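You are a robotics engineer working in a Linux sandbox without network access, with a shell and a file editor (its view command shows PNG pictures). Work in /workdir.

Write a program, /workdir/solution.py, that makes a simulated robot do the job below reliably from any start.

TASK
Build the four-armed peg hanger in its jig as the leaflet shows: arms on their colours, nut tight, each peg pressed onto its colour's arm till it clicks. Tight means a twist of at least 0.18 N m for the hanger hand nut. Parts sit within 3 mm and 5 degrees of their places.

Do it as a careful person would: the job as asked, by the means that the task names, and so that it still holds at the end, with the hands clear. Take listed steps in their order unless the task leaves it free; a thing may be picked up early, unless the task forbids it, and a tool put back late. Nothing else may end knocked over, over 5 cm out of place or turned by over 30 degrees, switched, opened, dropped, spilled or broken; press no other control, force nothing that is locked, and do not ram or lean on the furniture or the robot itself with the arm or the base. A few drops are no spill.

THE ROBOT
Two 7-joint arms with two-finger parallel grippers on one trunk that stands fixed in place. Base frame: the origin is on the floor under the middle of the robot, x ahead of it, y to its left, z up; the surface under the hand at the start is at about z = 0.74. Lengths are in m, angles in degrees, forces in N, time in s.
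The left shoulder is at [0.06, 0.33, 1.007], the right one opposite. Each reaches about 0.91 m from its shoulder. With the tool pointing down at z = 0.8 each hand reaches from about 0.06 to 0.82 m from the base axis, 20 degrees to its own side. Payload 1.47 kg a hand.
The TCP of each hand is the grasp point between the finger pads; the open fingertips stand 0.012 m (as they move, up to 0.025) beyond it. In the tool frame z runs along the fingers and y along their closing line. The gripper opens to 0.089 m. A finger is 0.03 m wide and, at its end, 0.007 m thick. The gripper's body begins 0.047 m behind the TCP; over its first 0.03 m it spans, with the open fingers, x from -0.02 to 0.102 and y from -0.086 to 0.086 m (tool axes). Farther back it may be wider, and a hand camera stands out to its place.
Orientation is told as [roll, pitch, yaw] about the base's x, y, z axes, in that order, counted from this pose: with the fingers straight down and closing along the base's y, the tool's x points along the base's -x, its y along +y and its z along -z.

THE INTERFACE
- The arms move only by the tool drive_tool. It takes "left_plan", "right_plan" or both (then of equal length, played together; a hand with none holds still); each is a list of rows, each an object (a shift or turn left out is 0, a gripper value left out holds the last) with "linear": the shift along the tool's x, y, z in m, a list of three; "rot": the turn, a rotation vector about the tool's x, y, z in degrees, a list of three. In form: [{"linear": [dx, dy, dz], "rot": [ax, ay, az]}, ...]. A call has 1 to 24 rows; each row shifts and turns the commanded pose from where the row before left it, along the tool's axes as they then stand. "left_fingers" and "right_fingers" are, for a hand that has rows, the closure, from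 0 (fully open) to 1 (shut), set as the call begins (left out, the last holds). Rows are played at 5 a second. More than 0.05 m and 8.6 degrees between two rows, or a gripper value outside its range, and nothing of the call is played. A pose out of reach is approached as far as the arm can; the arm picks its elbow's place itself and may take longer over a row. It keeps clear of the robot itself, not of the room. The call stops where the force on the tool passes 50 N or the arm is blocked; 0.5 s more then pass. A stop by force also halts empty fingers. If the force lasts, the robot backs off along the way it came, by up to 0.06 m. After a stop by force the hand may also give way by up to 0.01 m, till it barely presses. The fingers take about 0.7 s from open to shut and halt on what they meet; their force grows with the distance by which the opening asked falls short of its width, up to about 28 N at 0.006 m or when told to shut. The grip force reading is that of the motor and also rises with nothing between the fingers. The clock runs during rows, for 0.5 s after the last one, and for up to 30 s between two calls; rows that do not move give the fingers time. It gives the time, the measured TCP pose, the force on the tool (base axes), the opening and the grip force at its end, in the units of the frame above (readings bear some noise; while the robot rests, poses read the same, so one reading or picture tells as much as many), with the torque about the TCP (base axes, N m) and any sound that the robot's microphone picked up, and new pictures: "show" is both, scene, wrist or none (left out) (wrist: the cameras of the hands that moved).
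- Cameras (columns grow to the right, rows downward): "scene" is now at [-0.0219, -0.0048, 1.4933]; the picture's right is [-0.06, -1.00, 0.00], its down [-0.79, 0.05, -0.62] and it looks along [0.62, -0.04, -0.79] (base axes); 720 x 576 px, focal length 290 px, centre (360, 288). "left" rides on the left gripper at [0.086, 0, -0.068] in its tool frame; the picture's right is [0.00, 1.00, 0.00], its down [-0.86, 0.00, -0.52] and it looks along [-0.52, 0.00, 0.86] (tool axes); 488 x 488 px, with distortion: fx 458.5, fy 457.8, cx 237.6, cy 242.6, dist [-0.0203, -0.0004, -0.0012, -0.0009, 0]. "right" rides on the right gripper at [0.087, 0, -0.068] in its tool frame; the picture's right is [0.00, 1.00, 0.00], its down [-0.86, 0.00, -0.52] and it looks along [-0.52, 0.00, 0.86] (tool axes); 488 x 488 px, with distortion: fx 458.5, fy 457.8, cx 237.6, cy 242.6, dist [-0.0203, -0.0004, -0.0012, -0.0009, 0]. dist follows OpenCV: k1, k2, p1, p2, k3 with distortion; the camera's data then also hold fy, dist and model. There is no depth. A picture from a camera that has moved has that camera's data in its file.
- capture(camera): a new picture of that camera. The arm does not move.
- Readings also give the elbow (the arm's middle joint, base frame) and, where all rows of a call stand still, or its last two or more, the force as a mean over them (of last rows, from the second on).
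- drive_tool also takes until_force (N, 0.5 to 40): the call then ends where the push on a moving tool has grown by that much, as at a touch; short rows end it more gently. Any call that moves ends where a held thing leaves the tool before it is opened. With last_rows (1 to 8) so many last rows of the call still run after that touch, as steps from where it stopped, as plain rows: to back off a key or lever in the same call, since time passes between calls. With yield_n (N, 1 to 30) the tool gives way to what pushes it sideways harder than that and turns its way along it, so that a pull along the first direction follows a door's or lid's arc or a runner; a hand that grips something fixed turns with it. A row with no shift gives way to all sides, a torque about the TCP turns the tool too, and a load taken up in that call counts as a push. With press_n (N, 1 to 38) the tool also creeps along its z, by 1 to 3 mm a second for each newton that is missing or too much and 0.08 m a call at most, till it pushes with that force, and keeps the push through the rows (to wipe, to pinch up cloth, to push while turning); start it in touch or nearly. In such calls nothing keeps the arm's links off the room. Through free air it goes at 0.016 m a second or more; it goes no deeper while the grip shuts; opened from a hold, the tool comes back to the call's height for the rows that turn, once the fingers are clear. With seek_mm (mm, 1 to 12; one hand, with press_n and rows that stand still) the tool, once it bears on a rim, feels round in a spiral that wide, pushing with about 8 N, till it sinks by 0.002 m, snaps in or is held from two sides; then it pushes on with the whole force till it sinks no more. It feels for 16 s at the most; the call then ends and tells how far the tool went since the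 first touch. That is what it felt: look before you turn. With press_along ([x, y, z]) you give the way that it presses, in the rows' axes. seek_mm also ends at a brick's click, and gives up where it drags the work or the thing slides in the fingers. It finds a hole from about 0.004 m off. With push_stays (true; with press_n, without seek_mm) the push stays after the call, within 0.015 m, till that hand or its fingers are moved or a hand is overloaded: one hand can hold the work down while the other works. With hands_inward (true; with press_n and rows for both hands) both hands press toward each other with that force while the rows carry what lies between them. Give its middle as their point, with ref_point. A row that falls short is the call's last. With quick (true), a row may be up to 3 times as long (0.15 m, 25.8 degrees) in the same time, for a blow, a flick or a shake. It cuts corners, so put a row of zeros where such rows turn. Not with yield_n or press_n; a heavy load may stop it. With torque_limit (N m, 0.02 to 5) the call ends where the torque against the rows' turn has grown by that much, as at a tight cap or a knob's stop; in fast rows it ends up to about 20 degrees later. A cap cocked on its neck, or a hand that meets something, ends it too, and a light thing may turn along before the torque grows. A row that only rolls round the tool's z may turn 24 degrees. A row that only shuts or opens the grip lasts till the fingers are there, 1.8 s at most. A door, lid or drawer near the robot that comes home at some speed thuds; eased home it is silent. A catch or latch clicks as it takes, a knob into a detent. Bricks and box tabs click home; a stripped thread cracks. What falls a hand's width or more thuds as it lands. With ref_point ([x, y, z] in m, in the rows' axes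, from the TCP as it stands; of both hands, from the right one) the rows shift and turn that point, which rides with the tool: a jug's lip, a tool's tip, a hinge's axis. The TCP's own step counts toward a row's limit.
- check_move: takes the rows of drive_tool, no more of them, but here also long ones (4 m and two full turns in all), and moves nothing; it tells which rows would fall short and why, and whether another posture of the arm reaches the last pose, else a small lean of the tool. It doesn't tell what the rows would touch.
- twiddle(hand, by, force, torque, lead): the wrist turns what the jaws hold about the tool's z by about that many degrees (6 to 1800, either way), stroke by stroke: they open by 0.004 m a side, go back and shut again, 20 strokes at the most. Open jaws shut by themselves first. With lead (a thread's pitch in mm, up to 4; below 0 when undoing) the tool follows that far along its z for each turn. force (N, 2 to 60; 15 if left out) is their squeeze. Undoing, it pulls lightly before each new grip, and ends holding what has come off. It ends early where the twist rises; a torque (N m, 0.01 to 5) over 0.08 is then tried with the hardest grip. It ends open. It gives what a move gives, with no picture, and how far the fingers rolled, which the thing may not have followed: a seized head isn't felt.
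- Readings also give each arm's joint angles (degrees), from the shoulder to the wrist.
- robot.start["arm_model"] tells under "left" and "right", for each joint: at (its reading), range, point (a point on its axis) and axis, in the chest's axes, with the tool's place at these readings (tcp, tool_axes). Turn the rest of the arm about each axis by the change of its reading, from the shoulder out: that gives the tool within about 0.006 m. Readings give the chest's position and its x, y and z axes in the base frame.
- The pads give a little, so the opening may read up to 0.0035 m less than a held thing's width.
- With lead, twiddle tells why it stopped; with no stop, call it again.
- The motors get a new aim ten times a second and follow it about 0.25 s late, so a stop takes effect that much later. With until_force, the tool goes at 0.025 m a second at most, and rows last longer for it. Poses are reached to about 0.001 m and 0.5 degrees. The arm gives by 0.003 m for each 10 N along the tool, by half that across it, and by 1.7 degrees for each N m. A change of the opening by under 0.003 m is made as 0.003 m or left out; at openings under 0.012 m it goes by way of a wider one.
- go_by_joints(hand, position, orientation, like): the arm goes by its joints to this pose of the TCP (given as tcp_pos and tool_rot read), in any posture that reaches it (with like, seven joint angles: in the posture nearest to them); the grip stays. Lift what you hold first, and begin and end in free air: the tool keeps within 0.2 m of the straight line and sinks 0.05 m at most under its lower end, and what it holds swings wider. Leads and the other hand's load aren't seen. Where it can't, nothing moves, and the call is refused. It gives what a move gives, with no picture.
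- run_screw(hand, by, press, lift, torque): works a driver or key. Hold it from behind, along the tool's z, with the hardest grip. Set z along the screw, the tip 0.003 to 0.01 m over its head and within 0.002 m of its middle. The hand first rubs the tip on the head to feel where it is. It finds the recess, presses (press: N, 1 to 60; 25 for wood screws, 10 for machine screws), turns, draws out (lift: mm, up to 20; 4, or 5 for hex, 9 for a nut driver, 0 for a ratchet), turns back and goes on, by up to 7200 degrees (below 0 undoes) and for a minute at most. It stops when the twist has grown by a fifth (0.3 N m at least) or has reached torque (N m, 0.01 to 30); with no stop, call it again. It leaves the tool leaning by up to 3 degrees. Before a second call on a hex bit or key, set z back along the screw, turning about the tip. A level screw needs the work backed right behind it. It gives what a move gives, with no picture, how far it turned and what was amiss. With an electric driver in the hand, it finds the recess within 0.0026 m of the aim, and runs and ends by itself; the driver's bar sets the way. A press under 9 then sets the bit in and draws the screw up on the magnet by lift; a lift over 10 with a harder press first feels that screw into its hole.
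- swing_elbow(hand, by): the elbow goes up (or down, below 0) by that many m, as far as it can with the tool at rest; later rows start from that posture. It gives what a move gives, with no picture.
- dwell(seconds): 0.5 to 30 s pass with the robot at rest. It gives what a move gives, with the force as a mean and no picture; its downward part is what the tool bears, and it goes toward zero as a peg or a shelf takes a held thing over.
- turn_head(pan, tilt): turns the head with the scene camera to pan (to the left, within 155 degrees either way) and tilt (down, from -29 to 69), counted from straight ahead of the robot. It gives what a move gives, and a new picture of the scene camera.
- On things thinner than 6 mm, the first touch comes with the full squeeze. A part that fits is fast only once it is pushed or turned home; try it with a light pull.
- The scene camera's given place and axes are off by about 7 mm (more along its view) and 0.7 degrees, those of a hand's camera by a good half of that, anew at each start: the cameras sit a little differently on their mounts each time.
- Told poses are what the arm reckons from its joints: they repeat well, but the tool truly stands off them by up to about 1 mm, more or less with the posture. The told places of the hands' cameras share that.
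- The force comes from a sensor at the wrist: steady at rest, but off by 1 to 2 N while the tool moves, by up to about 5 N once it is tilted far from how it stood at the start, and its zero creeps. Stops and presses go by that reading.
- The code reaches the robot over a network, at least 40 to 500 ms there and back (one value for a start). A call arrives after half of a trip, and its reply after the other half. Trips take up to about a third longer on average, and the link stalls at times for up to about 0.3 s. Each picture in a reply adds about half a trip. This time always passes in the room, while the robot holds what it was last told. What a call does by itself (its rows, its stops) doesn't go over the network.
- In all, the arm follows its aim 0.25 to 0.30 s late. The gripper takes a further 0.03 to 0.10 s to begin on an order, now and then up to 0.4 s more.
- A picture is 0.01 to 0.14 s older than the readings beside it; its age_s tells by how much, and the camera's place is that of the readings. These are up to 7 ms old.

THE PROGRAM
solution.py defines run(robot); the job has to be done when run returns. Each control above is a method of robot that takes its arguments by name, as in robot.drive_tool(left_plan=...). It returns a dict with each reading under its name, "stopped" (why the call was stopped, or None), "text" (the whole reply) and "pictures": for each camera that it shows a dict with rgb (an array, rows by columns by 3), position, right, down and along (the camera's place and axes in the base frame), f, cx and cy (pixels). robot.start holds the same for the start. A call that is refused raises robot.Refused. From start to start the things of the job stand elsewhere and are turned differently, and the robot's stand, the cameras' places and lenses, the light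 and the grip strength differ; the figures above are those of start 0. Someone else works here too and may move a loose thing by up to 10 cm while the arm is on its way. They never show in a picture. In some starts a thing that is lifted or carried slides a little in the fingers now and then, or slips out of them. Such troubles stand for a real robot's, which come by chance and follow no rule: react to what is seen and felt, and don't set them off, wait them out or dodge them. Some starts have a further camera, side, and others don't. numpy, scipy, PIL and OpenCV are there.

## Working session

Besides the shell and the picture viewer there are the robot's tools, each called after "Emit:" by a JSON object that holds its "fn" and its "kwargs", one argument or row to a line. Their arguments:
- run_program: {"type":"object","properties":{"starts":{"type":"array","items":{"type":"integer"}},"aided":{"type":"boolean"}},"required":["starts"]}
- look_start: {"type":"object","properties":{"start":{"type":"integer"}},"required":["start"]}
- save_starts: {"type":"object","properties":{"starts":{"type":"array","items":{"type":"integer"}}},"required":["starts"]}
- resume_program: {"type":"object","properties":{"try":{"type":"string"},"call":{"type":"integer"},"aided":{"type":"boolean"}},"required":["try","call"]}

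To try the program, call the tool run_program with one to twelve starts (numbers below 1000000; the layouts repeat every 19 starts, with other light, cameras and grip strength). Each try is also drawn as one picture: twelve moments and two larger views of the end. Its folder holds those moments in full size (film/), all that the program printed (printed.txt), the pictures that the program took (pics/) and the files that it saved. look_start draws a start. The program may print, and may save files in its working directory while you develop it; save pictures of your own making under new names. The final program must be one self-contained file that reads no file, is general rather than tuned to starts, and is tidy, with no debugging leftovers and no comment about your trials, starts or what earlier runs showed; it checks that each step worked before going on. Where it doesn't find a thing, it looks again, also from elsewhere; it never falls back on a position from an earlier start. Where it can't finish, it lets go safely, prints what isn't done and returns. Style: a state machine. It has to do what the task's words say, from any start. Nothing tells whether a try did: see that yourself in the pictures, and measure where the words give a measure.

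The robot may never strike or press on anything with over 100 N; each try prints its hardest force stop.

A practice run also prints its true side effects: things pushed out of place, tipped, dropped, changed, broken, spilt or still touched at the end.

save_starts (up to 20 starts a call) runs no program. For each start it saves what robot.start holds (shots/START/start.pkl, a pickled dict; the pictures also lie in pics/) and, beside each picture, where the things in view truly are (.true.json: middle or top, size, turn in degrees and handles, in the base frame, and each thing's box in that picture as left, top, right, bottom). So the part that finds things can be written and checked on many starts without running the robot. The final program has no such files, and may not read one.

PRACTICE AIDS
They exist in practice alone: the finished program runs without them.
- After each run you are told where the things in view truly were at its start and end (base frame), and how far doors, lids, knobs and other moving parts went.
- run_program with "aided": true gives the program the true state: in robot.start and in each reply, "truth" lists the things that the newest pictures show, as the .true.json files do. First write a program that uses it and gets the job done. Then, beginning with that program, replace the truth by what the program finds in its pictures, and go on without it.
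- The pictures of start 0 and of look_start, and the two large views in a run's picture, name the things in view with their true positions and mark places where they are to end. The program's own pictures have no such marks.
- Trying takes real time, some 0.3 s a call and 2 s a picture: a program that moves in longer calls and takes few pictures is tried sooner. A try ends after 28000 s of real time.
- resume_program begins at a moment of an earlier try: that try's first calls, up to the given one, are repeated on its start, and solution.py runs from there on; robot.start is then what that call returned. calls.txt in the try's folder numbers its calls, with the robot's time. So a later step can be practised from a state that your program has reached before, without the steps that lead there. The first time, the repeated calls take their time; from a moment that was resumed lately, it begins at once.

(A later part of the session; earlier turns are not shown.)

```bash
cd /workdir && cat src/c_robot.py src/d_scene.py
```

```text
# ---------------------------------------------------------------- the robot

FULL_OPENING = 89 * MM
UPPER_ARM, FOREARM, FOREARM_KINK, WRIST_OFFSET, TOOL_LENGTH = 0.2977, 0.3512, np.radians(12.75), 0.076, 0.247
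ROW_SHIFT, ROW_TURN, CALL_ROWS = 0.045, 8.2, 24
PRESS_STEP, PRESS_STEPS, PRESS_FORCE = 4 * MM, 16, 44
PUSH_GIVE, SIDE_GIVE = 0.45 * MM, 0.2 * MM      # by how much the arm gives for each newton
OWN_SIDE = (-0.21, 0.5)     # how far a hand may go to its side of the jig's middle: clear of the other, over the table

# spare reach (m), the wrist's bend and the last joint's turn (degrees), and the elbow's height over the shoulder
Posture = namedtuple('Posture', 'spare bend twist elbow')


class Trouble(Exception):
    """A step did not go as it should."""


class Lost(Trouble):
    """The part is not as it was thought to be."""


class Dropped(Trouble):
    """The held part is no longer in the hand."""


TROUBLES = (Trouble, ValueError, IndexError, cv2.error)     # a fit to a poor picture may break down, too


def fingertip(opening):
    """How far the fingertips stand beyond the TCP."""
    return np.sqrt(0.055 ** 2 - (opening / 2 - 0.009) ** 2) - 0.030


def finger_pieces(opening):
    inner, tip = opening / 2 / MM, fingertip(opening) / MM
    return [np.concatenate([box((-half, half), (side * inner, side * (inner + thick)), [tip - up]) for half, up in outline])
            for side in (1, -1) for thick, outline in ((7, [(16, 0), (16, 14)]), (13, [(11, 7.5), (16, 13), (16, 40)]))]


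def knuckle_pieces(opening):
    inner, tip = opening / 2 / MM, fingertip(opening) / MM
    wide = 57 + 0.7 * inner
    return [np.concatenate([box((-half, half), [side * y], [z]) for y, z in outline])
            for side in (1, -1) for half, outline in (
                (15, [(inner, tip - 40), (inner + 13, tip - 40), (inner + 31, tip - 57), (inner + 5, tip - 70)]),
                (9, [(inner + 29, tip - 54), (wide, -39), (wide, -48), (52, -70), (20, -55)]))]


BODY = [np.concatenate([box((-24, 24), (-52, 52), [-46]), box((-38, 38), (-46, 46), [-150])]),
        box((-57, -30), (-17, 17), (-120, -78)), box((66, 104), (-20, 20), (-98, -47)),
        box((24, 66), (-8, 8), (-125, -47)), lathe([(54, -150), (54, -290)], sides=12)]


class Hand:
    """One arm: where its tool is, what it can reach, and its moves, all in the jig's frame."""

    def __init__(self, robot, name):
        self.robot, self.name = robot, name
        self.side = 1 if name == 'left' else -1
        self.reply = robot.start
        self.shoulder = np.add(robot.start['chest position'], robot.start['arm_model'][name]['point'][0])
        self.jig = np.eye(4)            # the jig in the base frame, as this arm reckons it
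        self.mount = np.eye(4)          # the true camera in the told camera's frame
        self.told_mount = np.eye(4)     # the told camera in the tool's frame
        self.offset = np.zeros(6)       # tool as told by the camera's data, less tool as told by the readings
        self.white_gain = np.ones(3)
        self.aim = self.told()
        self.clicked = False
        self.parked = False
        self.learn_mount([Picture(robot.start['pictures'][name], self)])

    def learn_mount(self, pictures):
        mounts = np.array([inverse(picture.told_tool) @ picture.told for picture in pictures])
        self.told_mount = frame(mounts[:, :3, 3].mean(0), Rotation.from_matrix(mounts[:, :3, :3]).mean().as_matrix())

    def reading(self, name):
        return self.reply[f'{self.name}_{name}']

    def told(self):
        rotation = Rotation.from_euler('xyz', self.reading('tool_rot'), degrees=True).as_matrix()
        return frame(self.reading('tcp_pos'), rotation) @ DOWN

    def corrected(self, pose, sign):
        rotation = Rotation.from_rotvec(sign * self.offset[3:]).as_matrix() @ pose[:3, :3]
        return frame(pose[:3, 3] + sign * self.offset[:3], rotation)

    @property
    def pose(self):
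        return inverse(self.jig) @ self.corrected(self.told(), 1)

    @property
    def aimed(self):
        return inverse(self.jig) @ self.corrected(self.aim, 1)

    @property
    def opening(self):
        return self.reading('grip_width')

    @property
    def force(self):
        return self.reading('force') @ self.jig[:3, :3]

    @property
    def camera(self):
        """The true camera in the tool's frame."""
        return self.told_mount @ self.mount

    def posture(self, poses):
        """How the arm stands at poses, with its elbow up."""
        poses = self.jig @ poses
        x, z = poses[..., :3, 0], poses[..., :3, 2]
        flange = poses[..., :3, 3] - TOOL_LENGTH * z - self.shoulder
        forearm = unit(flange * (1, 1, 0))
        for _ in range(5):
            outward = unit(forearm - dot(forearm, z)[..., None] * z)
            wrist = flange - WRIST_OFFSET * outward
            span = np.linalg.norm(wrist, axis=-1)
            fold = np.arccos(np.clip((span ** 2 + FOREARM ** 2 - UPPER_ARM ** 2) / (2 * span * FOREARM), -1, 1))
            rise = (np.arcsin(wrist[..., 2] / span) - fold - FOREARM_KINK)[..., None]
            forearm = np.cos(rise) * unit(wrist * (1, 1, 0)) + np.sin(rise) * (0, 0, 1)
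        bend = np.degrees(np.arccos(np.clip(dot(forearm, z), -1, 1)))
        twist = np.degrees(np.arctan2(dot(np.cross(outward, x), z), dot(outward, x)))
        elbow = wrist[..., 2] - FOREARM * np.sin(rise[..., 0] + FOREARM_KINK)
        return Posture(np.minimum(UPPER_ARM + FOREARM - span, span - 0.2), bend, twist, elbow)

    def strain(self, poses):
        """0 for an easy pose, growing toward the arm's limits, infinite beyond them."""
        spare, bend, twist, _ = self.posture(poses)
        tool, flange = self.side * poses[..., 1, 3], self.side * (poses[..., 1, 3] - TOOL_LENGTH * poses[..., 1, 2])
        inmost, outmost = np.minimum(tool, flange), np.maximum(tool, flange)
        nearness = [1 - spare / 0.04, 2 - spare / 0.006, (35 - bend) / 15, (abs(twist) - 140) / 25, 0.7 * inmost / OWN_SIDE[0]]
        cost = 2 * (np.clip(nearness, 0, None) ** 2).sum(0)
        within = (spare > 0.006) & (bend > 18) & (bend < 150) & (abs(twist) < 165)
        return np.where(within & (inmost > OWN_SIDE[0]) & (outmost < OWN_SIDE[1]), cost, np.inf)

    def call(self, control, **arguments):
        """Make a call that moves this hand, take in its readings and keep track of the commanded pose."""
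        try:
            self.reply = getattr(self.robot, control)(**arguments)
        except self.robot.Refused as refusal:
            self.aim = self.told()
            raise Trouble(f'a move was refused: {refusal}')
        heard = ' '.join(line for line in self.reply['text'].splitlines() if line.startswith('heard'))
        self.clicked |= 'snap' in heard or 'click' in heard
        stopped = self.reply['stopped']
        distance, angle = gap(self.aim, self.told())
        if stopped:
            self.aim = self.told()
        elif np.linalg.norm(self.reading('force')) < 3:
            self.aim = self.told() if distance > 6 * MM or angle > 3 or control == 'twiddle' else \
                self.aim @ nudge(0.35 * step_between(self.aim, self.told()))
        if stopped and 'left the tool' in stopped:
            raise Dropped('it left the fingers')
        return stopped

    def drive(self, poses, row_shift=ROW_SHIFT, rest=0, opening=None, **options):
        """Go through poses in straight steps, then rest for some rows. Tells why it stopped, or None."""
        aims = [self.aim]
        for pose in poses:
            start, goal = aims[-1], self.corrected(self.jig @ pose, -1)
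            distance, angle = gap(start, goal)
            count = int(max(distance / row_shift, angle / ROW_TURN)) + 1
            step = step_between(start, goal)
            aims += [start @ nudge(step * (index + 1) / count) for index in range(count)]
        aims += [aims[-1]] * rest
        if opening is not None:
            options[f'{self.name}_fingers'] = float(np.clip(1 - opening / FULL_OPENING, 0, 1))
        for first in range(0, len(aims) - 1, CALL_ROWS):
            part = aims[first:first + CALL_ROWS + 1]
            steps = [step_between(a, b).round(7) for a, b in zip(part, part[1:])]
            rows = [{'linear': step[:3].tolist(), 'rot': np.degrees(step[3:]).tolist()} for step in steps]
            self.aim = part[-1]
            stopped = self.call('drive_tool', **{f'{self.name}_plan': rows}, **options)
            if stopped:
                return stopped
        return None

    def move(self, poses, **options):
        """Go through poses in free air."""
        stopped = self.drive(poses, **options)
        if stopped or gap(self.pose, poses[-1])[0] > 12 * MM:
            raise Trouble(f'the {self.name} hand did not get where it was sent: {stopped}')

    def touch(self, goal, force, row_shift=4 * MM):
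        """Go straight toward a pose until the tool meets a force. Tells whether it did."""
        start = self.aim
        way = unit(self.jig[:3, :3] @ (goal - self.aimed)[:3, 3])
        if not self.drive([goal], row_shift=row_shift, until_force=force):
            return False
        self.aim = frame(way * dot(way, (self.told() - start)[:3, 3])) @ start
        return True

    def press(self, held, depth, first_force, unloaded):
        """Push a thing, whose pose is held, straight down step by step until it clicks; then ease off.

        It gets more than first_force only as it sinks, and goes no further than depth. The arm gives sideways and
        tilts under load, so each step also works off the tilt, the side force, and the drift along the thing's y.
        """
        start, tip, across, sideways = self.pose, held[:3, 3], held[:3, 1], np.zeros(3)
        for _ in range(PRESS_STEPS):
            moved = self.pose @ inverse(start)
            load, drift = self.force - unloaded, (moved @ held - held)[:3, 3]
            force = np.interp(-drift[2], (0.5 * MM, 2 * MM), (first_force, PRESS_FORCE))
            if self.clicked or load[2] > force or -drift[2] > depth:
                break
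            sideways = 0.4 * sideways + (SIDE_GIVE * load - 0.7 * dot(drift, across) * across) * (1, 1, 0)
            down = min(PRESS_STEP, (force - load[2]) * PUSH_GIVE + MM)
            step = nudge(np.r_[sideways - (0, 0, down), -0.8 * Rotation.from_matrix(moved[:3, :3]).as_rotvec()])
            if self.drive([frame(tip) @ step @ frame(-tip) @ self.aimed], rest=2):
                break
            tip = tip + step[:3, 3]
        self.drive([raised(self.pose, 0.5 * MM)], row_shift=8 * MM, rest=2)

    def lift_elbow(self):
        """Bring the elbow back up if it has swung out to the side."""
        sunk = self.shoulder[2] + self.posture(self.pose).elbow - self.reading('elbow')[2]
        if sunk > 0.025:
            self.call('swing_elbow', hand=self.name, by=round(float(sunk), 3))

    def grip(self, opening):
        self.drive([], rest=2, opening=opening)

    def settle(self, goal, tolerance=0.4 * MM):
        """Work off what is left of a move's error."""
        for attempt in range(4):
            distance, angle = gap(self.pose, goal)
            if distance < tolerance * (1 + attempt / 3) and angle < 0.3 + 0.05 * attempt:
                return
            error = step_between(self.pose, goal)
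            self.drive([self.aimed @ nudge(0.6 * error) if attempt else goal], rest=1)

    def sweep(self, start, goal):
        """Poses along a straight move whose turn keeps the last joint inside its range."""
        tilt = swing(start[:3, 2], goal[:3, 2])
        tilted = frame(rotation=Rotation.from_rotvec(tilt).as_matrix() @ start[:3, :3])
        short = heading(inverse(tilted) @ goal)
        wanted = self.posture(goal).twist - self.posture(start).twist
        roll = short + 360 * np.round((wanted - short) / 360)
        distance = np.linalg.norm(goal[:3, 3] - start[:3, 3])
        count = int(max(distance / ROW_SHIFT, np.hypot(roll, np.degrees(np.linalg.norm(tilt))) / ROW_TURN)) + 1
        return [frame(start[:3, 3] + share * (goal[:3, 3] - start[:3, 3]),
                      Rotation.from_rotvec(share * tilt).as_matrix() @ start[:3, :3]) @ turn('z', share * roll)
                for share in np.arange(1, count + 1) / count]

    def look(self):
        """A new picture from this hand's camera."""
        picture = Picture(self.robot.capture(camera=self.name)['pictures'][self.name], self)
        tool, told = picture.told @ inverse(self.told_mount), self.told()
        offset = np.r_[tool[:3, 3] - told[:3, 3], Rotation.from_matrix(tool[:3, :3] @ told[:3, :3].T).as_rotvec()]
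        if np.linalg.norm(offset[:3]) < 5 * MM:
            self.offset = offset
        return picture


# ---------------------------------------------------------------- the room that the hands have

CELL = 2 * MM
UNDERSIDE = -16 * MM        # the height up to which there is room under the hanger
CRUISE = 30 * MM        # the least height of the TCP on longer ways
AREA_FROM, AREA_TO = np.array([-0.36, -0.66]), np.array([0.52, 0.66])


class Relief:
    """The highest thing over each spot of the table."""

    def __init__(self, pieces):
        heights = np.full(np.rint((AREA_TO - AREA_FROM) / CELL).astype(int), TABLE_Z, np.float32)
        for piece in sorted(pieces, key=lambda piece: piece[:, 2].max()):
            outline = cv2.convexHull(np.rint((piece[:, 1::-1] - AREA_FROM[::-1]) / CELL * 16).astype(np.int32))
            cv2.fillConvexPoly(heights, outline, float(piece[:, 2].max()), shift=4)
        self.heights = heights
        self.grown = {}
        self.whole = self       # what is met on a way from above

    @staticmethod
    def cells(points):
        limit = np.rint((AREA_TO - AREA_FROM) / CELL) - 1
        return tuple(np.moveaxis(np.clip(np.rint((points[..., :2] - AREA_FROM) / CELL), 0, limit).astype(int), -1, 0))

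    def add(self, points):
        np.maximum.at(self.heights, self.cells(points), points[:, 2])
        self.grown = {}

    def under(self, points, margin):
        """The greatest height within a margin of each point."""
        radius = int(round(margin / CELL))
        if radius not in self.grown:
            disc = cv2.getStructuringElement(cv2.MORPH_ELLIPSE, (2 * radius + 1,) * 2)
            self.grown[radius] = cv2.dilate(self.heights, disc)
        return self.grown[radius][self.cells(points)]

    def room(self, poses, points, margin):
        """How far each pose could sink before one of its points meets something."""
        poses = np.reshape(poses, (-1, 4, 4)).astype(np.float32)
        room = []
        for first in range(0, len(poses), 200):
            placed = apply(poses[first:first + 200], points.astype(np.float32))
            room.append((placed[..., 2] - self.under(placed, margin)).min(-1))
        return np.concatenate(room) if room else np.zeros(0)


class Undercut(Relief):
    """A relief with room under the hanger: low points meet only the pieces that stand on the table."""

    def __init__(self, pieces, whole):
        super().__init__(pieces)
        self.whole = whole

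    def under(self, points, margin):
        return np.where(points[..., 2] < UNDERSIDE, super().under(points, margin), self.whole.under(points, margin))


class Gripper:
    """Points on the gripper's surface at one opening."""
    made = {}
    body = surface_points(BODY, 13 * MM)

    def __new__(cls, opening):
        key = int(round(opening / (2 * MM)))
        if key not in cls.made:
            cls.made[key] = gripper = super().__new__(cls)
            gripper.fingers = surface_points(finger_pieces(2 * MM * key), 5 * MM)
            gripper.knuckles = surface_points(knuckle_pieces(2 * MM * key), 7 * MM)
        return cls.made[key]

    def room(self, relief, poses, extra=0.0):
        """How far each pose could sink and still keep a safe distance from everything."""
        return np.min([relief.room(poses, self.fingers, 2 * MM + extra) - 1.5 * MM,
                       relief.room(poses, self.knuckles, 6 * MM + extra) - 4 * MM,
                       relief.room(poses, self.body, 10 * MM + extra) - 6 * MM], 0)


def viewpoints(hand, points, distance, count, relief):
    """Reachable, free tool poses from which the camera sees points from different sides, in a handy order."""
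    tilts = [(0, 0), (12, 0), (-12, 0), (24, 0), (-24, 0), (36, 0), (-36, 0), (0, 12), (0, -12), (0, 24), (0, -24)]
    poses = np.array([turn('z', yaw) @ DOWN @ turn('yx', tilt) for yaw in range(0, 360, 15) for tilt in tilts])
    cameras = poses @ hand.camera
    looks = cameras[:, :3, 2]
    eyes = points.mean(0) - distance * looks
    poses[:, :3, 3] = eyes - cameras[:, :3, 3]
    sight = points[:, None] + (eyes[:, None, None] - points[:, None]) * np.linspace(0.1, 0.9, 40)[:, None]
    blocked = (relief.under(sight, 0) > sight[..., 2]).any(-1).mean(-1)
    slant = np.degrees(np.arccos(-looks[:, 2]))
    costs = hand.strain(poses) + ((180 - lean(poses)) / 24) ** 2 + 5 * blocked + np.clip(slant - 40, 0, None) / 4
    costs[Gripper(FULL_OPENING).room(relief, poses, 10 * MM) < 10 * MM] = np.inf
    twists = hand.posture(poses).twist - hand.posture(hand.pose).twist
    chosen, ranks = [], costs + abs(twists) / 150
    while len(chosen) < count and ranks.min() < np.inf:
        chosen.append(ranks.argmin())
        apart = np.degrees(np.arccos(np.clip(looks @ looks[chosen].T, -1, 1))).min(1)
        ranks = np.where(apart > 12, costs - np.minimum(apart, 48) / 10, np.inf)
    chosen.sort(key=lambda index: twists[index])
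    return poses[chosen[::-1] if chosen and abs(twists[chosen[-1]]) < abs(twists[chosen[0]]) else chosen]


def route(hand, goal, opening, relief, load=None):
    """Poses that lead to a goal: up as far as need be, across, and down. load holds a carried part's points."""
    start, gripper = hand.aimed, Gripper(opening)
    shoulder = apply(inverse(hand.jig), hand.shoulder[None])[0]

    def within_reach(pose):
        inward = unit((shoulder - pose[:3, 3]) * (1, 1, 0))
        return frame(1.1 * max(0.0, 6 * MM - hand.posture(pose).spare) * inward) @ pose

    def room(poses):
        room = gripper.room(relief, poses, 6 * MM)
        return room if load is None else np.minimum(room, relief.room(poses, load, 10 * MM))

    best = None
    lowest = CRUISE if gap(start, goal)[0] > 40 * MM else -np.inf
    for upright in (False, True):
        for height in np.arange(max(min(start[2, 3], goal[2, 3]), lowest), 0.4, 0.015):
            corners = [raised(pose, max(0.0, height - pose[2, 3])) for pose in (start, goal)]
            if upright:
                corners[1:1] = [frame(pose[:3, 3], Rotation.from_rotvec(swing(pose[:3, 2], -np.eye(3)[2])).as_matrix()
                                      @ pose[:3, :3]) for pose in corners]
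            corners = [within_reach(pose) for pose in corners]
            across = [corners[0]] + [pose for a, b in zip(corners, corners[1:]) for pose in hand.sweep(a, b)]
            between = [a @ nudge(step_between(a, b) * share) for a, b in zip(across, across[1:]) for share in (1 / 3, 2 / 3)]
            if room(np.array(across + between)).min() > 6 * MM:
                spare, bend, twist, _ = hand.posture(np.array(across))
                fault = max(0, 15 - bend.min()) + max(0, abs(twist).max() - 170) + max(0, -spare.min() / MM)
                if best is None or fault < best[0]:
                    best = fault, across + [goal]
                break
        if best and best[0] == 0:
            break
    if best is None:
        raise Trouble('no free way')
    path = [start] + best[1]
    return [b for a, b in zip(path, path[1:]) if max(gap(a, b)) > 1e-6] or [goal]
```

```bash
cd /workdir && cat src/e_world.py src/f_plan.py
```

```text
# ---------------------------------------------------------------- what lies where

FLAT = spread((3, 3, 0.2), (0.3, 0.3, 10))      # the doubt about a part that stands on a known level


class Part:
    """A part of the hanger. pose is None while its place is unknown."""

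    def __init__(self, shape, colour):
        self.shape, self.colour = shape, colour
        self.pose = None
        self.doubt = None       # standard deviations of the pose
        self.seat = None        # where it sits in the hanger, once it is there
        self.inspected = False  # whether the pose is good enough to plan a grasp
        self.last_seen = np.zeros(3)

    def __str__(self):
        return f'{self.colour} {self.shape.name}'

    def forget(self):
        if self.pose is not None:
            self.last_seen = self.pose[:3, 3]
        self.pose, self.seat, self.inspected = None, None, False

    def blocks(self):
        return [apply(self.pose, block) for block in self.shape.blocks]


def off_line(arm):
    """How far a seated arm's outer stud lies to the side of where it should."""
    return abs((inverse(arm.seat) @ arm.pose @ shift(STUDS[-1] * MM))[1, 3])


class World:
    """The jig, the leaflet and the parts, as far as they have been seen."""

    def __init__(self):
        self.arms = {colour: Part(ARM, colour) for colour in SEATS}
        self.hub, self.posts = Part(HUB, 'white'), Part(POSTS, 'wood')
        self.hub.pose = self.posts.pose = np.eye(4)
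        self.plate, self.nut = Part(PLATE, 'white'), Part(NUT, 'orange')
        self.pegs = [Part(PEG, colour) for colour in PEG_ORDER for _ in STUDS]
        self.parts = [*self.arms.values(), self.plate, self.nut, *self.pegs]
        self.leaflet = leaflet_points(shift(0.16), -0.45, 0.45)     # as near as it may stand, until it is seen

    def landmark(self, part):
        """What a part is put on, or next to."""
        return self.arms[part.colour] if part.shape is PEG else self.plate if part.shape is NUT else self.hub

    def seen(self, but=None):
        return [part for part in (self.hub, self.posts, *self.parts) if part.pose is not None and part is not but]

    def others(self, but=None):
        """Everything that may hide a part, as (colour, piece)."""
        return ([(None, piece) for piece in CENTRE + HUB_PINS]
                + [(colour, apply(turn('z', angle), box((13, 45), (-12, 12), (-6, 0)))) for colour, angle in SEATS.items()]
                + [(part.colour, block) for part in self.seen(but) for block in part.blocks()])

    def relief(self, but=None):
        relief = Relief([BOARD] + CENTRE + HUB_PINS + RACK_PINS)
        for part in self.seen(but):
            relief.add(apply(part.pose, part.shape.skin))
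        relief.add(self.leaflet)
        return relief

    def undercut(self, but):
        loose = [block for part in self.seen(but) if part in self.parts and part.seat is None for block in part.blocks()]
        undercut = Undercut([BOARD, STAND] + POST_BLOCKS + RACK_PINS + loose, self.relief(but))
        undercut.add(self.leaflet)
        return undercut

    def measure(self, part, guess, doubt, pictures, blinds=(), **options):
        return measure(part.shape, part.colour, guess, doubt, pictures, self.others(part) + list(blinds), **options)

    def pegs_on(self, arm):
        """The pegs that sit on an arm, from the hub outward."""
        pegs = [peg for peg in self.pegs if peg.colour == arm.colour and peg.seat is not None]
        return sorted(pegs, key=lambda peg: np.linalg.norm(peg.pose[:2, 3]))

    def follow(self, arm, pictures, blinds=()):
        """Measure how a seated arm has swung on its pins, taking its pegs along. Tells whether it was seen."""
        guess = arm.seat @ nudge(step_between(arm.seat, arm.pose) * (0.6, 1, 0, 0, 0, 1))
        fit = self.measure(arm, guess, spread((2, 2, 0.1), (0.1, 0.1, 4)), pictures, blinds, reaches=(24, 12, 6, 3, 2),
                           axes=guess @ shift(np.mean(HOLES) * MM))
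        if fit.support < 0.5 or fit.count < 25:
            return False
        change = level(fit.pose, 0) @ inverse(arm.pose)
        for part in [arm] + self.pegs_on(arm):
            part.pose = change @ part.pose
        return True

    def read_rack(self, pictures):
        """Take missing pegs from the rack's pins that are seen to bear one of their colour."""
        head = box((-3, 3), (-4, 0, 4), (20, 30, 40, 46, 52))
        for pose in RACK:
            if any(np.linalg.norm(part.pose[:3, 3] - pose[:3, 3]) < 15 * MM for part in self.seen()):
                continue
            views = [(picture, picture.project(apply(pose, head))) for picture in pictures]
            views = [(picture, pixels) for picture, pixels in views if picture.shows(pixels).all()]
            shares = {colour: sorted(picture.at(picture.masks[colour], pixels).mean() for picture, pixels in views)
                      for colour in SEATS}
            colour = max(shares, key=lambda colour: sum(shares[colour]))
            missing = [peg for peg in self.pegs if peg.pose is None and peg.colour == colour]
            if missing and len(views) > 1 and shares[colour][-2] > 0.7:
                missing[0].pose, missing[0].doubt, missing[0].inspected = pose, FLAT, True

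    def take_stock(self, pictures):
        """Find the loose parts anew in pictures of the whole table."""
        loose = [part for part in self.parts if part.seat is None]
        for part in loose:
            part.forget()
        self.read_rack(pictures)
        for part in loose:
            for clump in self.traces(part, pictures)[:4] if part.pose is None else ():
                middle = clump.mean(0)
                showing = [picture for picture in pictures if picture.shows(picture.project(middle[None]), 30).all()]
                showing.sort(key=lambda picture: np.linalg.norm(picture.camera[:3, 3] - middle))
                if showing and self.identify(part, clump, showing[:4]):
                    break

    def traces(self, part, pictures, around=None):
        """Clumps of a part's colour that no known thing explains, anywhere on the table or around a point."""
        if around is None:
            spacing, low, high = 4 * MM, SEARCH_FROM, SEARCH_TO
        else:
            spacing, low, high = 2.5 * MM, around[:2] - part.shape.size - 40 * MM, around[:2] + part.shape.size + 40 * MM
        spots = np.stack(np.meshgrid(*map(np.arange, low, high, (spacing, spacing)), [0.0]), -1).reshape(-1, 3)
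        leaflet = Relief([])
        leaflet.add(self.leaflet)
        spots = spots[leaflet.under(spots, 0) < TABLE_Z + 15 * MM]
        ground, top = Relief([BOARD]).under(spots, 0), self.relief(part).under(spots, 16 * MM)
        heights = np.arange(spacing / 2, 0.056 if part.shape is PEG else 0.03, spacing)[:, None, None] * (0, 0, 1)
        spots = np.concatenate([spots + ground[:, None] * (0, 0, 1), (spots + top[:, None] * (0, 0, 1))[top > -15 * MM]])
        points = (spots + heights).reshape(-1, 3).astype(np.float32)
        others = self.others(part)
        views = [(picture, *unexplained(picture, part.colour, others)) for picture in pictures]
        votes = carve(points, views)
        found = clumps(points, np.where(votes >= min(2, len(pictures)), votes, 0), spacing)
        return [clump for clump in found if 0.3 < np.ptp(clump, axis=0).max() / (2 * part.shape.size) < 1.7]

    def identify(self, part, clump, pictures):
        """Take a clump for a part if the part's outline fits it."""
        fit = recognise(part.shape, part.colour, clump, pictures, self.others(part))
        if fit.support < 0.6 or fit.count < 40 or apply(fit.pose, part.shape.cloud)[:, 2].min() < TABLE_Z - 6 * MM:
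            return False
        if part.shape is NUT and lean(fit.pose) > 90:
            fit = fit._replace(pose=fit.pose @ shift(z=2 * NUT.middle[2]) @ turn('x', 180))
        part.pose, part.doubt = fit.pose, spread(1, 2)
        ground = BOARD_Z if fit.pose[2, 3] > (BOARD_Z + TABLE_Z) / 2 else TABLE_Z
        if lean(fit.pose) < 7 and abs(fit.pose[2, 3] - ground) < 2.5 * MM:
            flat = self.measure(part, level(fit.pose, ground), FLAT, pictures)
            if flat.support > fit.support - 0.1:
                part.pose, part.doubt = flat.pose, FLAT
        return True


# ---------------------------------------------------------------- choosing grasps

APPROACH = 45 * MM      # the last stretch to a part, along the fingers
SPARE_OPENING, RELEASE_OPENING = 14 * MM, 9 * MM        # more than a part's width
DARING = 20             # the cost of a grasp whose fingers may brush something
SLIP_STEPS, SLIP_OPENING = 3, 6 * MM        # how a part that is laid down is let go
PUSH_GAP = 2 * MM       # between the fingers and a part that they are about to push

# Ways to reach round a part, as room gets scarce: the spare opening, the margin that is given up, and the cost.
REACHES = [(SPARE_OPENING, 0, 0), (9 * MM, 0, 1), (5 * MM, 0, 4), (5 * MM, 2 * MM, DARING)]

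# pose is the tool in the held part's frame; askew tells that the jaws hold it by two edges, not by two faces;
# opening is that with which the part is approached
Grasp = namedtuple('Grasp', 'pose width cost askew opening', defaults=[FULL_OPENING])
Option = namedtuple('Option', 'cost hand grasp')
Shove = namedtuple('Shove', 'hand grasp way dragging')      # grasp is where the shut fingers begin


def grasps_at(axes, centre, depth, width, cost, pitches, askew=False):
    """Grasps from the z side of axes, closing along their y, with the fingertips depth (mm) beyond centre (mm)."""
    found = []
    for flip, pitch in itertools.product((0, 180), pitches):
        tool = turn('y', pitch) @ turn('z', flip) @ DOWN @ shift(z=depth(abs(np.radians(pitch))) * MM - fingertip(width * MM))
        found.append(Grasp(shift(*np.multiply(centre, MM)) @ axes @ tool, width * MM, cost + (pitch / 35) ** 2, askew))
    return found


def above(height):
    """The depth that keeps the fingertips' corners no more than height (mm) under the centre, whatever the pitch."""
    return lambda pitch: (height - 15 * np.sin(pitch)) / np.cos(pitch)


def arm_grasps():
    """Grasps from all round an arm. Those from its sides keep between the studs."""
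    found = []
    for roll in range(-180, 180, 10):
        axes, skew = turn('x', roll), abs((roll + 45) % 90 - 45)
        width, across = np.ptp(BAR @ axes[:3, 1]) / MM, abs(axes[1, 1]) > 0.8
        places = [(x, (x / 35) ** 2) for x in (0, -15, 15, -30, 30, -45, 45, -58, 58)] if across else \
            [(-36, 1), (-50, 2), (5.5, 2), (45.5, 3)]
        depths = [(3.2, 0)] if roll % 180 == 0 else [(5, 0), (1, 1), (-2, 3)] if skew == 0 else [(5, 0), (3, 1), (1.5, 3)]
        for (x, cost), (depth, extra) in itertools.product(places, depths):
            found += grasps_at(axes, (x, 0, 5), above(depth), width, cost + extra + 2 * (skew > 0),
                               (0, 14, -14, 26, -26), skew > 0)
    return found


def round_grasps(centre, depths, width, pitches):
    return [grasp for yaw in range(0, 180, 15) for depth, cost in depths
            for grasp in grasps_at(turn('z', yaw), centre, depth, width, cost, pitches)]


def peg_grasps():
    """Grasps by a peg's flat sides, dearer where the camera would look straight down the peg, and by its edges.

    Those from across it or from its foot serve only to move one that has fallen over.
    """
    def either_way(*pitches):
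        return sorted({side * pitch for pitch in pitches for side in (1, -1)})

    found = grasps_at(np.eye(4), (0, 0, 42), lambda pitch: 11, 12, 0, either_way(0, 12, 22, 30, 37, 46))
    found = [grasp._replace(cost=grasp.cost + (max(0, grasp.pose[2, 0] - 0.25) / 0.16) ** 2) for grasp in found]
    found += grasps_at(turn('z', 90), (0, 0, 42), above(4.5), 14, 4, either_way(42))
    for side, (yaw, height, width) in itertools.product((90, -90), ((0, 8, 12), (0, 24, 12), (0, 42, 12), (90, 10, 26), (90, 46, 14))):
        found += grasps_at(turn('z', yaw) @ turn('y', side), (0, 0, height), above(3.7), width, 6, either_way(0, 14, 27, 40))
    return found


GRASPS = {
    ARM: arm_grasps(),
    PLATE: round_grasps((0, 0, 9), [(above(3.4), 0)], 28, (0, 12, -12)),
    NUT: round_grasps((0, 0, 8), [(above(5), 0), (above(1), 1)], 31, (0, 15, -15, 30, -30))
    + round_grasps((0, 0, 8), [(lambda pitch: 4, 1), (lambda pitch: 0, 2), (lambda pitch: -2, 4)], 31,
                   (30, -30, 45, -45, 60, -60, 75, -75)),
    PEG: peg_grasps()}

# the tool poses, and the openings, with which a peg that lies down can be taken by its head and stood up
RAISING = np.array([grasp.pose for grasp in GRASPS[PEG] if 129 < lean(grasp.pose) < 135 and grasp.pose[2, 3] > 60 * MM])
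RAISING_OPENINGS = 14 * MM, 28 * MM

# How a part may be let go on the board: an axis, its tilt about that then, the tilt at which it rests, and the cost.
LAYINGS = {
    ARM: [('x', 0, 0, 0)] + [('x', side * tilt, side * rest, cost) for side in (1, -1) for tilt, rest, cost in (
        (22, 0, 1), (40, 0, 2), (50, 0, 4), (90, 90, 15), (102, 90, 16), (137, 137, 30))],
    PLATE: [('x', 0, 0, 0), ('x', 20, 0, 3)],
    NUT: [('x', 0, 0, 0), ('x', 20, 0, 3), ('x', 40, 0, 5)],
    PEG: [('x', 0, 0, 0)] + [(axis, side * tilt, side * tilt, 20) for side in (1, -1) for axis, tilt in (('x', 90), ('y', 95))]}
DROPS = [(2 * MM, 0), (6 * MM, 5), (15 * MM, 40)]       # from how high, where the gripper is in the way, and the cost


def rolled(grasp, opening):
    """An askew grasp on an arm, after the jaws have rolled the arm as far as their opening shows."""
    for roll in sorted(range(-60, 61), key=abs):
        pose = frame(ARM.middle) @ turn('x', roll) @ frame(-ARM.middle) @ grasp.pose
        if np.ptp(BAR @ pose[:3, 1]) < opening + 0.6 * MM:
            return grasp._replace(pose=pose, width=opening)
    return grasp


def backed(poses, distance=APPROACH):
    return poses @ shift(z=-distance)


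def slipped(poses, steps):
    """Tool poses after steps that open the fingers by SLIP_OPENING each, and slide the lower one out level."""
    poses, rise = poses.copy(), poses[..., 2:3, 1]
    poses[..., :3, 3] += steps * np.concatenate([-10 * MM * rise * poses[..., :2, 1], SLIP_OPENING / 2 * abs(rise)], -1)
    return poses


def effort(hand, poses):
    """The cost of holding the tool in poses."""
    tilt = 180 - lean(poses)
    return hand.strain(poses) + np.where(tilt < 52, (tilt / 30) ** 2, np.inf)


def access(hand, poses, openings, relief, risk=0.0):
    """The cost of working at poses: within reach, free at the openings, and at the last one on the way in."""
    costs = effort(hand, poses) + hand.strain(backed(poses)) / 4
    checks = [(each, 0, relief) for each in openings] + [(openings[-1], 0.3, relief), (openings[-1], 1, relief.whole)]
    for opening, share, things in checks:
        left = np.flatnonzero(costs < np.inf)
        costs[left[Gripper(opening).room(things, backed(poses[left], share * APPROACH), -risk) < 0]] = np.inf
    left = np.flatnonzero(costs < np.inf)
    costs[left[Gripper(openings[-1]).room(relief, poses[left], 4 * MM) < 0]] += 1.5
    return costs


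def pick_options(hands, part, relief, way=(0, 0, 0)):
    """Every grasp with which a hand can take a part where it lies, or some way from there, the cheapest first."""
    options, alike = [], {}
    for grasp in GRASPS[part.shape]:
        alike.setdefault(round(grasp.width, 3), []).append(grasp)
    for hand, (width, grasps) in itertools.product(hands, alike.items()):
        poses = frame(way) @ part.pose @ np.array([grasp.pose for grasp in grasps])
        left = np.flatnonzero(effort(hand, poses) < np.inf)
        for spare, risk, extra in REACHES:
            costs = access(hand, poses[left], (width, width + spare), relief, risk) + extra + hand.parked / 2
            options += [Option(cost + grasps[index].cost, hand, grasps[index]._replace(opening=width + spare))
                        for cost, index in zip(costs, left) if cost < np.inf]
            left = left[costs == np.inf]
    return sorted(options, key=lambda option: option.cost)


def pushes(part, axes):
    """Poses from which shut fingers push a part's top along the y of axes, and their costs."""
    points = apply(inverse(axes) @ part.pose, part.shape.skin)
    points = points[abs(points[:, 0]) < 12 * MM]
    poses, costs = [], []
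    for depth, roll, pitch, flip in itertools.product((7, 5, 3.5), (0, 8, 16, 24, 32), (0, 14, -14, 26, -26), (0, 180)):
        height = points[:, 2].max() - depth * MM
        tool = turn('yx', (pitch, roll)) @ turn('z', flip) @ DOWN
        tips = apply(tool, box((-15, 15), (-7, 7), [fingertip(0) / MM]))
        front = tips[np.argsort(tips[:, 1])[2:]]
        behind = points[points[:, 2] > height - MM, 1].min() - PUSH_GAP - front[:, 1].max()
        poses.append(axes @ shift(-front[:, 0].mean(), behind, height - front[:, 2].min()) @ tool)
        costs.append(7 - depth + abs(pitch) / 14)
    return np.array(poses), np.array(costs)


def drags(part):
    """Poses from which shut fingers come down on a part, at its middle or near an end, and their costs."""
    points = apply(part.pose, part.shape.cloud)
    middle = np.r_[points[:, :2].mean(0), points[:, 2].max() + PUSH_GAP]
    along = np.r_[np.linalg.svd((points - middle)[:, :2], full_matrices=False)[2][0], 0] * part.shape.size
    poses, costs = [], []
    for way, tilt, spin in itertools.product(range(0, 360, 20), (0, 18, 34, 48), range(0, 360, 90)):
        tool = turn('ZYZ', (way, tilt, spin)) @ DOWN
        tips = apply(tool, box((-15, 15), (-7, 7), [fingertip(0) / MM]))
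        lowest = tips[tips[:, 2] < tips[:, 2].min() + MM].mean(0)
        for share in (0, 0.6, -0.6):
            poses.append(frame(middle + share * along - lowest) @ tool)
            costs.append(2 + 3 * abs(share))
    return np.array(poses), np.array(costs)


def choice(options):
    """How wide a choice of grasps there is."""
    return sum(1 if option.cost < DARING else 0.1 for option in options)


def best_shove(hands, part, relief, present):
    """How to slide a part over the table to where the choice of grasps is widest; None unless that beats the present one.

    The fingers push it from behind or, where they can't, drag it by its top.
    """
    best, most = None, 1.5 * present
    middle = shift(*apply(part.pose, part.shape.middle[None])[0, :2]) @ turn('z', heading(part.pose))
    for dragging, angles, distances in ((False, range(0, 360, 90), (3, 4.5, 6, 8, 11, 16, 26)),
                                        (True, range(0, 360, 30), (10, 20, 32, 46, 62, 80))):
        for angle in angles if best is None else ():
            axes = middle @ turn('z', angle)
            poses, costs = drags(part) if dragging else pushes(part, axes)
            totals = np.array([costs + access(hand, poses, [0], relief) for hand in hands])
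            for distance in np.multiply(distances, MM):
                way = axes[:3, 1] * distance
                for hand, row in zip(hands, totals):
                    left = np.flatnonzero(row < np.inf)
                    row[left] += access(hand, frame(way + PUSH_GAP * axes[:3, 1]) @ poses[left], [0], relief) / 4
                if totals.min() == np.inf or relief.room(frame(way) @ part.pose, part.shape.cloud, 2 * MM) < -3 * MM:
                    break
                count = choice(pick_options(hands, part, relief.whole, way))
                if count > most:
                    side, index = np.unravel_index(totals.argmin(), totals.shape)
                    best, most = Shove(hands[side], Grasp(inverse(part.pose) @ poses[index], 0, 0, False, 0), way, dragging), count
    return best


def is_square(grasp):
    """Whether a grasp holds a peg from above by its flat sides."""
    return lean(grasp.pose) > 132 and abs(grasp.pose[1, 1]) > 0.9


def best_seat(hand, part, grasp, seats, relief):
    """The cost and the pose of the best of the seats for a part in a grasp."""
    if grasp.askew or part.shape is NUT and lean(grasp.pose) < 176 or part.shape is PEG and not is_square(grasp):
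        return np.inf, None
    costs = access(hand, seats @ grasp.pose, (grasp.width, grasp.width + RELEASE_OPENING), relief)
    return costs.min(), seats[costs.argmin()]


def direct_option(part, options, seats, relief):
    """The option that takes a part to a seat most easily, with the whole cost; or None."""
    best = None
    for option in options:
        if best and option.cost >= best.cost:
            break
        cost = option.cost + best_seat(option.hand, part, option.grasp, seats, relief)[0]
        if cost < (best.cost if best else np.inf):
            best = option._replace(cost=cost)
    return best


def stopovers(hands, part, seats, relief):
    """Poses in which a part may be let go on a free spot of the board, and the cost of going on from each.

    From there it is to go to its seat or, if it is a peg that lies down, to be stood up.
    """
    shape = part.shape
    seating = [(hand, np.array([grasp.pose for grasp in GRASPS[shape] if grasp.cost < 2
                                and best_seat(hand, part, grasp, seats, relief)[0] < np.inf])) for hand in hands]
    raising = [(hand, RAISING if shape is PEG else ()) for hand in hands]
    spots = np.array([shift(x, y, BOARD_Z) @ turn('z', yaw) for x in np.arange(-0.12, 0.12, 0.03)
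                      for y in np.arange(-0.33, 0.34, 0.03) for yaw in range(0, 360, 30)])
    poses, costs = [], []
    for axis, tilt, rest, cost in LAYINGS[shape]:
        let_go, rested = (raised(tilted, -apply(tilted, shape.cloud)[:, 2].min())
                          for tilted in (turn(axis, angle) @ frame(-shape.middle) for angle in (tilt, rest)))
        placed = apply(spots @ rested, shape.cloud[::4])
        on_board = ((placed[..., :2] > BOARD[0, :2] + 12 * MM) & (placed[..., :2] < BOARD[-1, :2] - 12 * MM)).all((1, 2))
        free = spots[on_board & (relief.under(placed, 26 * MM).max(1) < BOARD_Z + MM)]
        further = np.full(len(free), 12.0)
        for hand, grasps in raising if rest else seating:
            if len(grasps) and len(free):
                tools = (free @ rested)[:, None] @ grasps
                handiest = tools[np.arange(len(free)), effort(hand, tools).argmin(1)]
                further = np.minimum(further, access(hand, handiest, RAISING_OPENINGS, relief) if rest else effort(hand, handiest))
        cramped = relief.under(apply(free, shape.middle[None])[:, 0], 76 * MM) > -40 * MM
        poses.append(free @ let_go)
        costs.append(cost + further + 3 * cramped)
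    return np.concatenate(poses), np.concatenate(costs)


def best_stopover(hand, grasp, poses, costs, relief):
    """The cost and the pose of the best of the stopovers for a part in a grasp."""
    ranks = costs + effort(hand, poses @ grasp.pose)
    order = np.argsort(ranks)[:np.isfinite(ranks).sum()]
    order = order[np.unique(np.geomspace(1, len(order), 150).astype(int)) - 1] if len(order) else order
    best = np.inf, None
    for drop, extra in DROPS:
        if len(order) and ranks.min() + extra < best[0]:
            places = raised(poses[order], drop)
            tools = places @ grasp.pose
            totals = (costs[order] + extra + access(hand, tools, (grasp.width, grasp.width + 4 * MM), relief) / 2
                      + access(hand, slipped(tools, SLIP_STEPS), [grasp.width + SLIP_STEPS * SLIP_OPENING], relief) / 2)
            best = min(best, (totals.min(), places[totals.argmin()]), key=lambda each: each[0])
    return best
```

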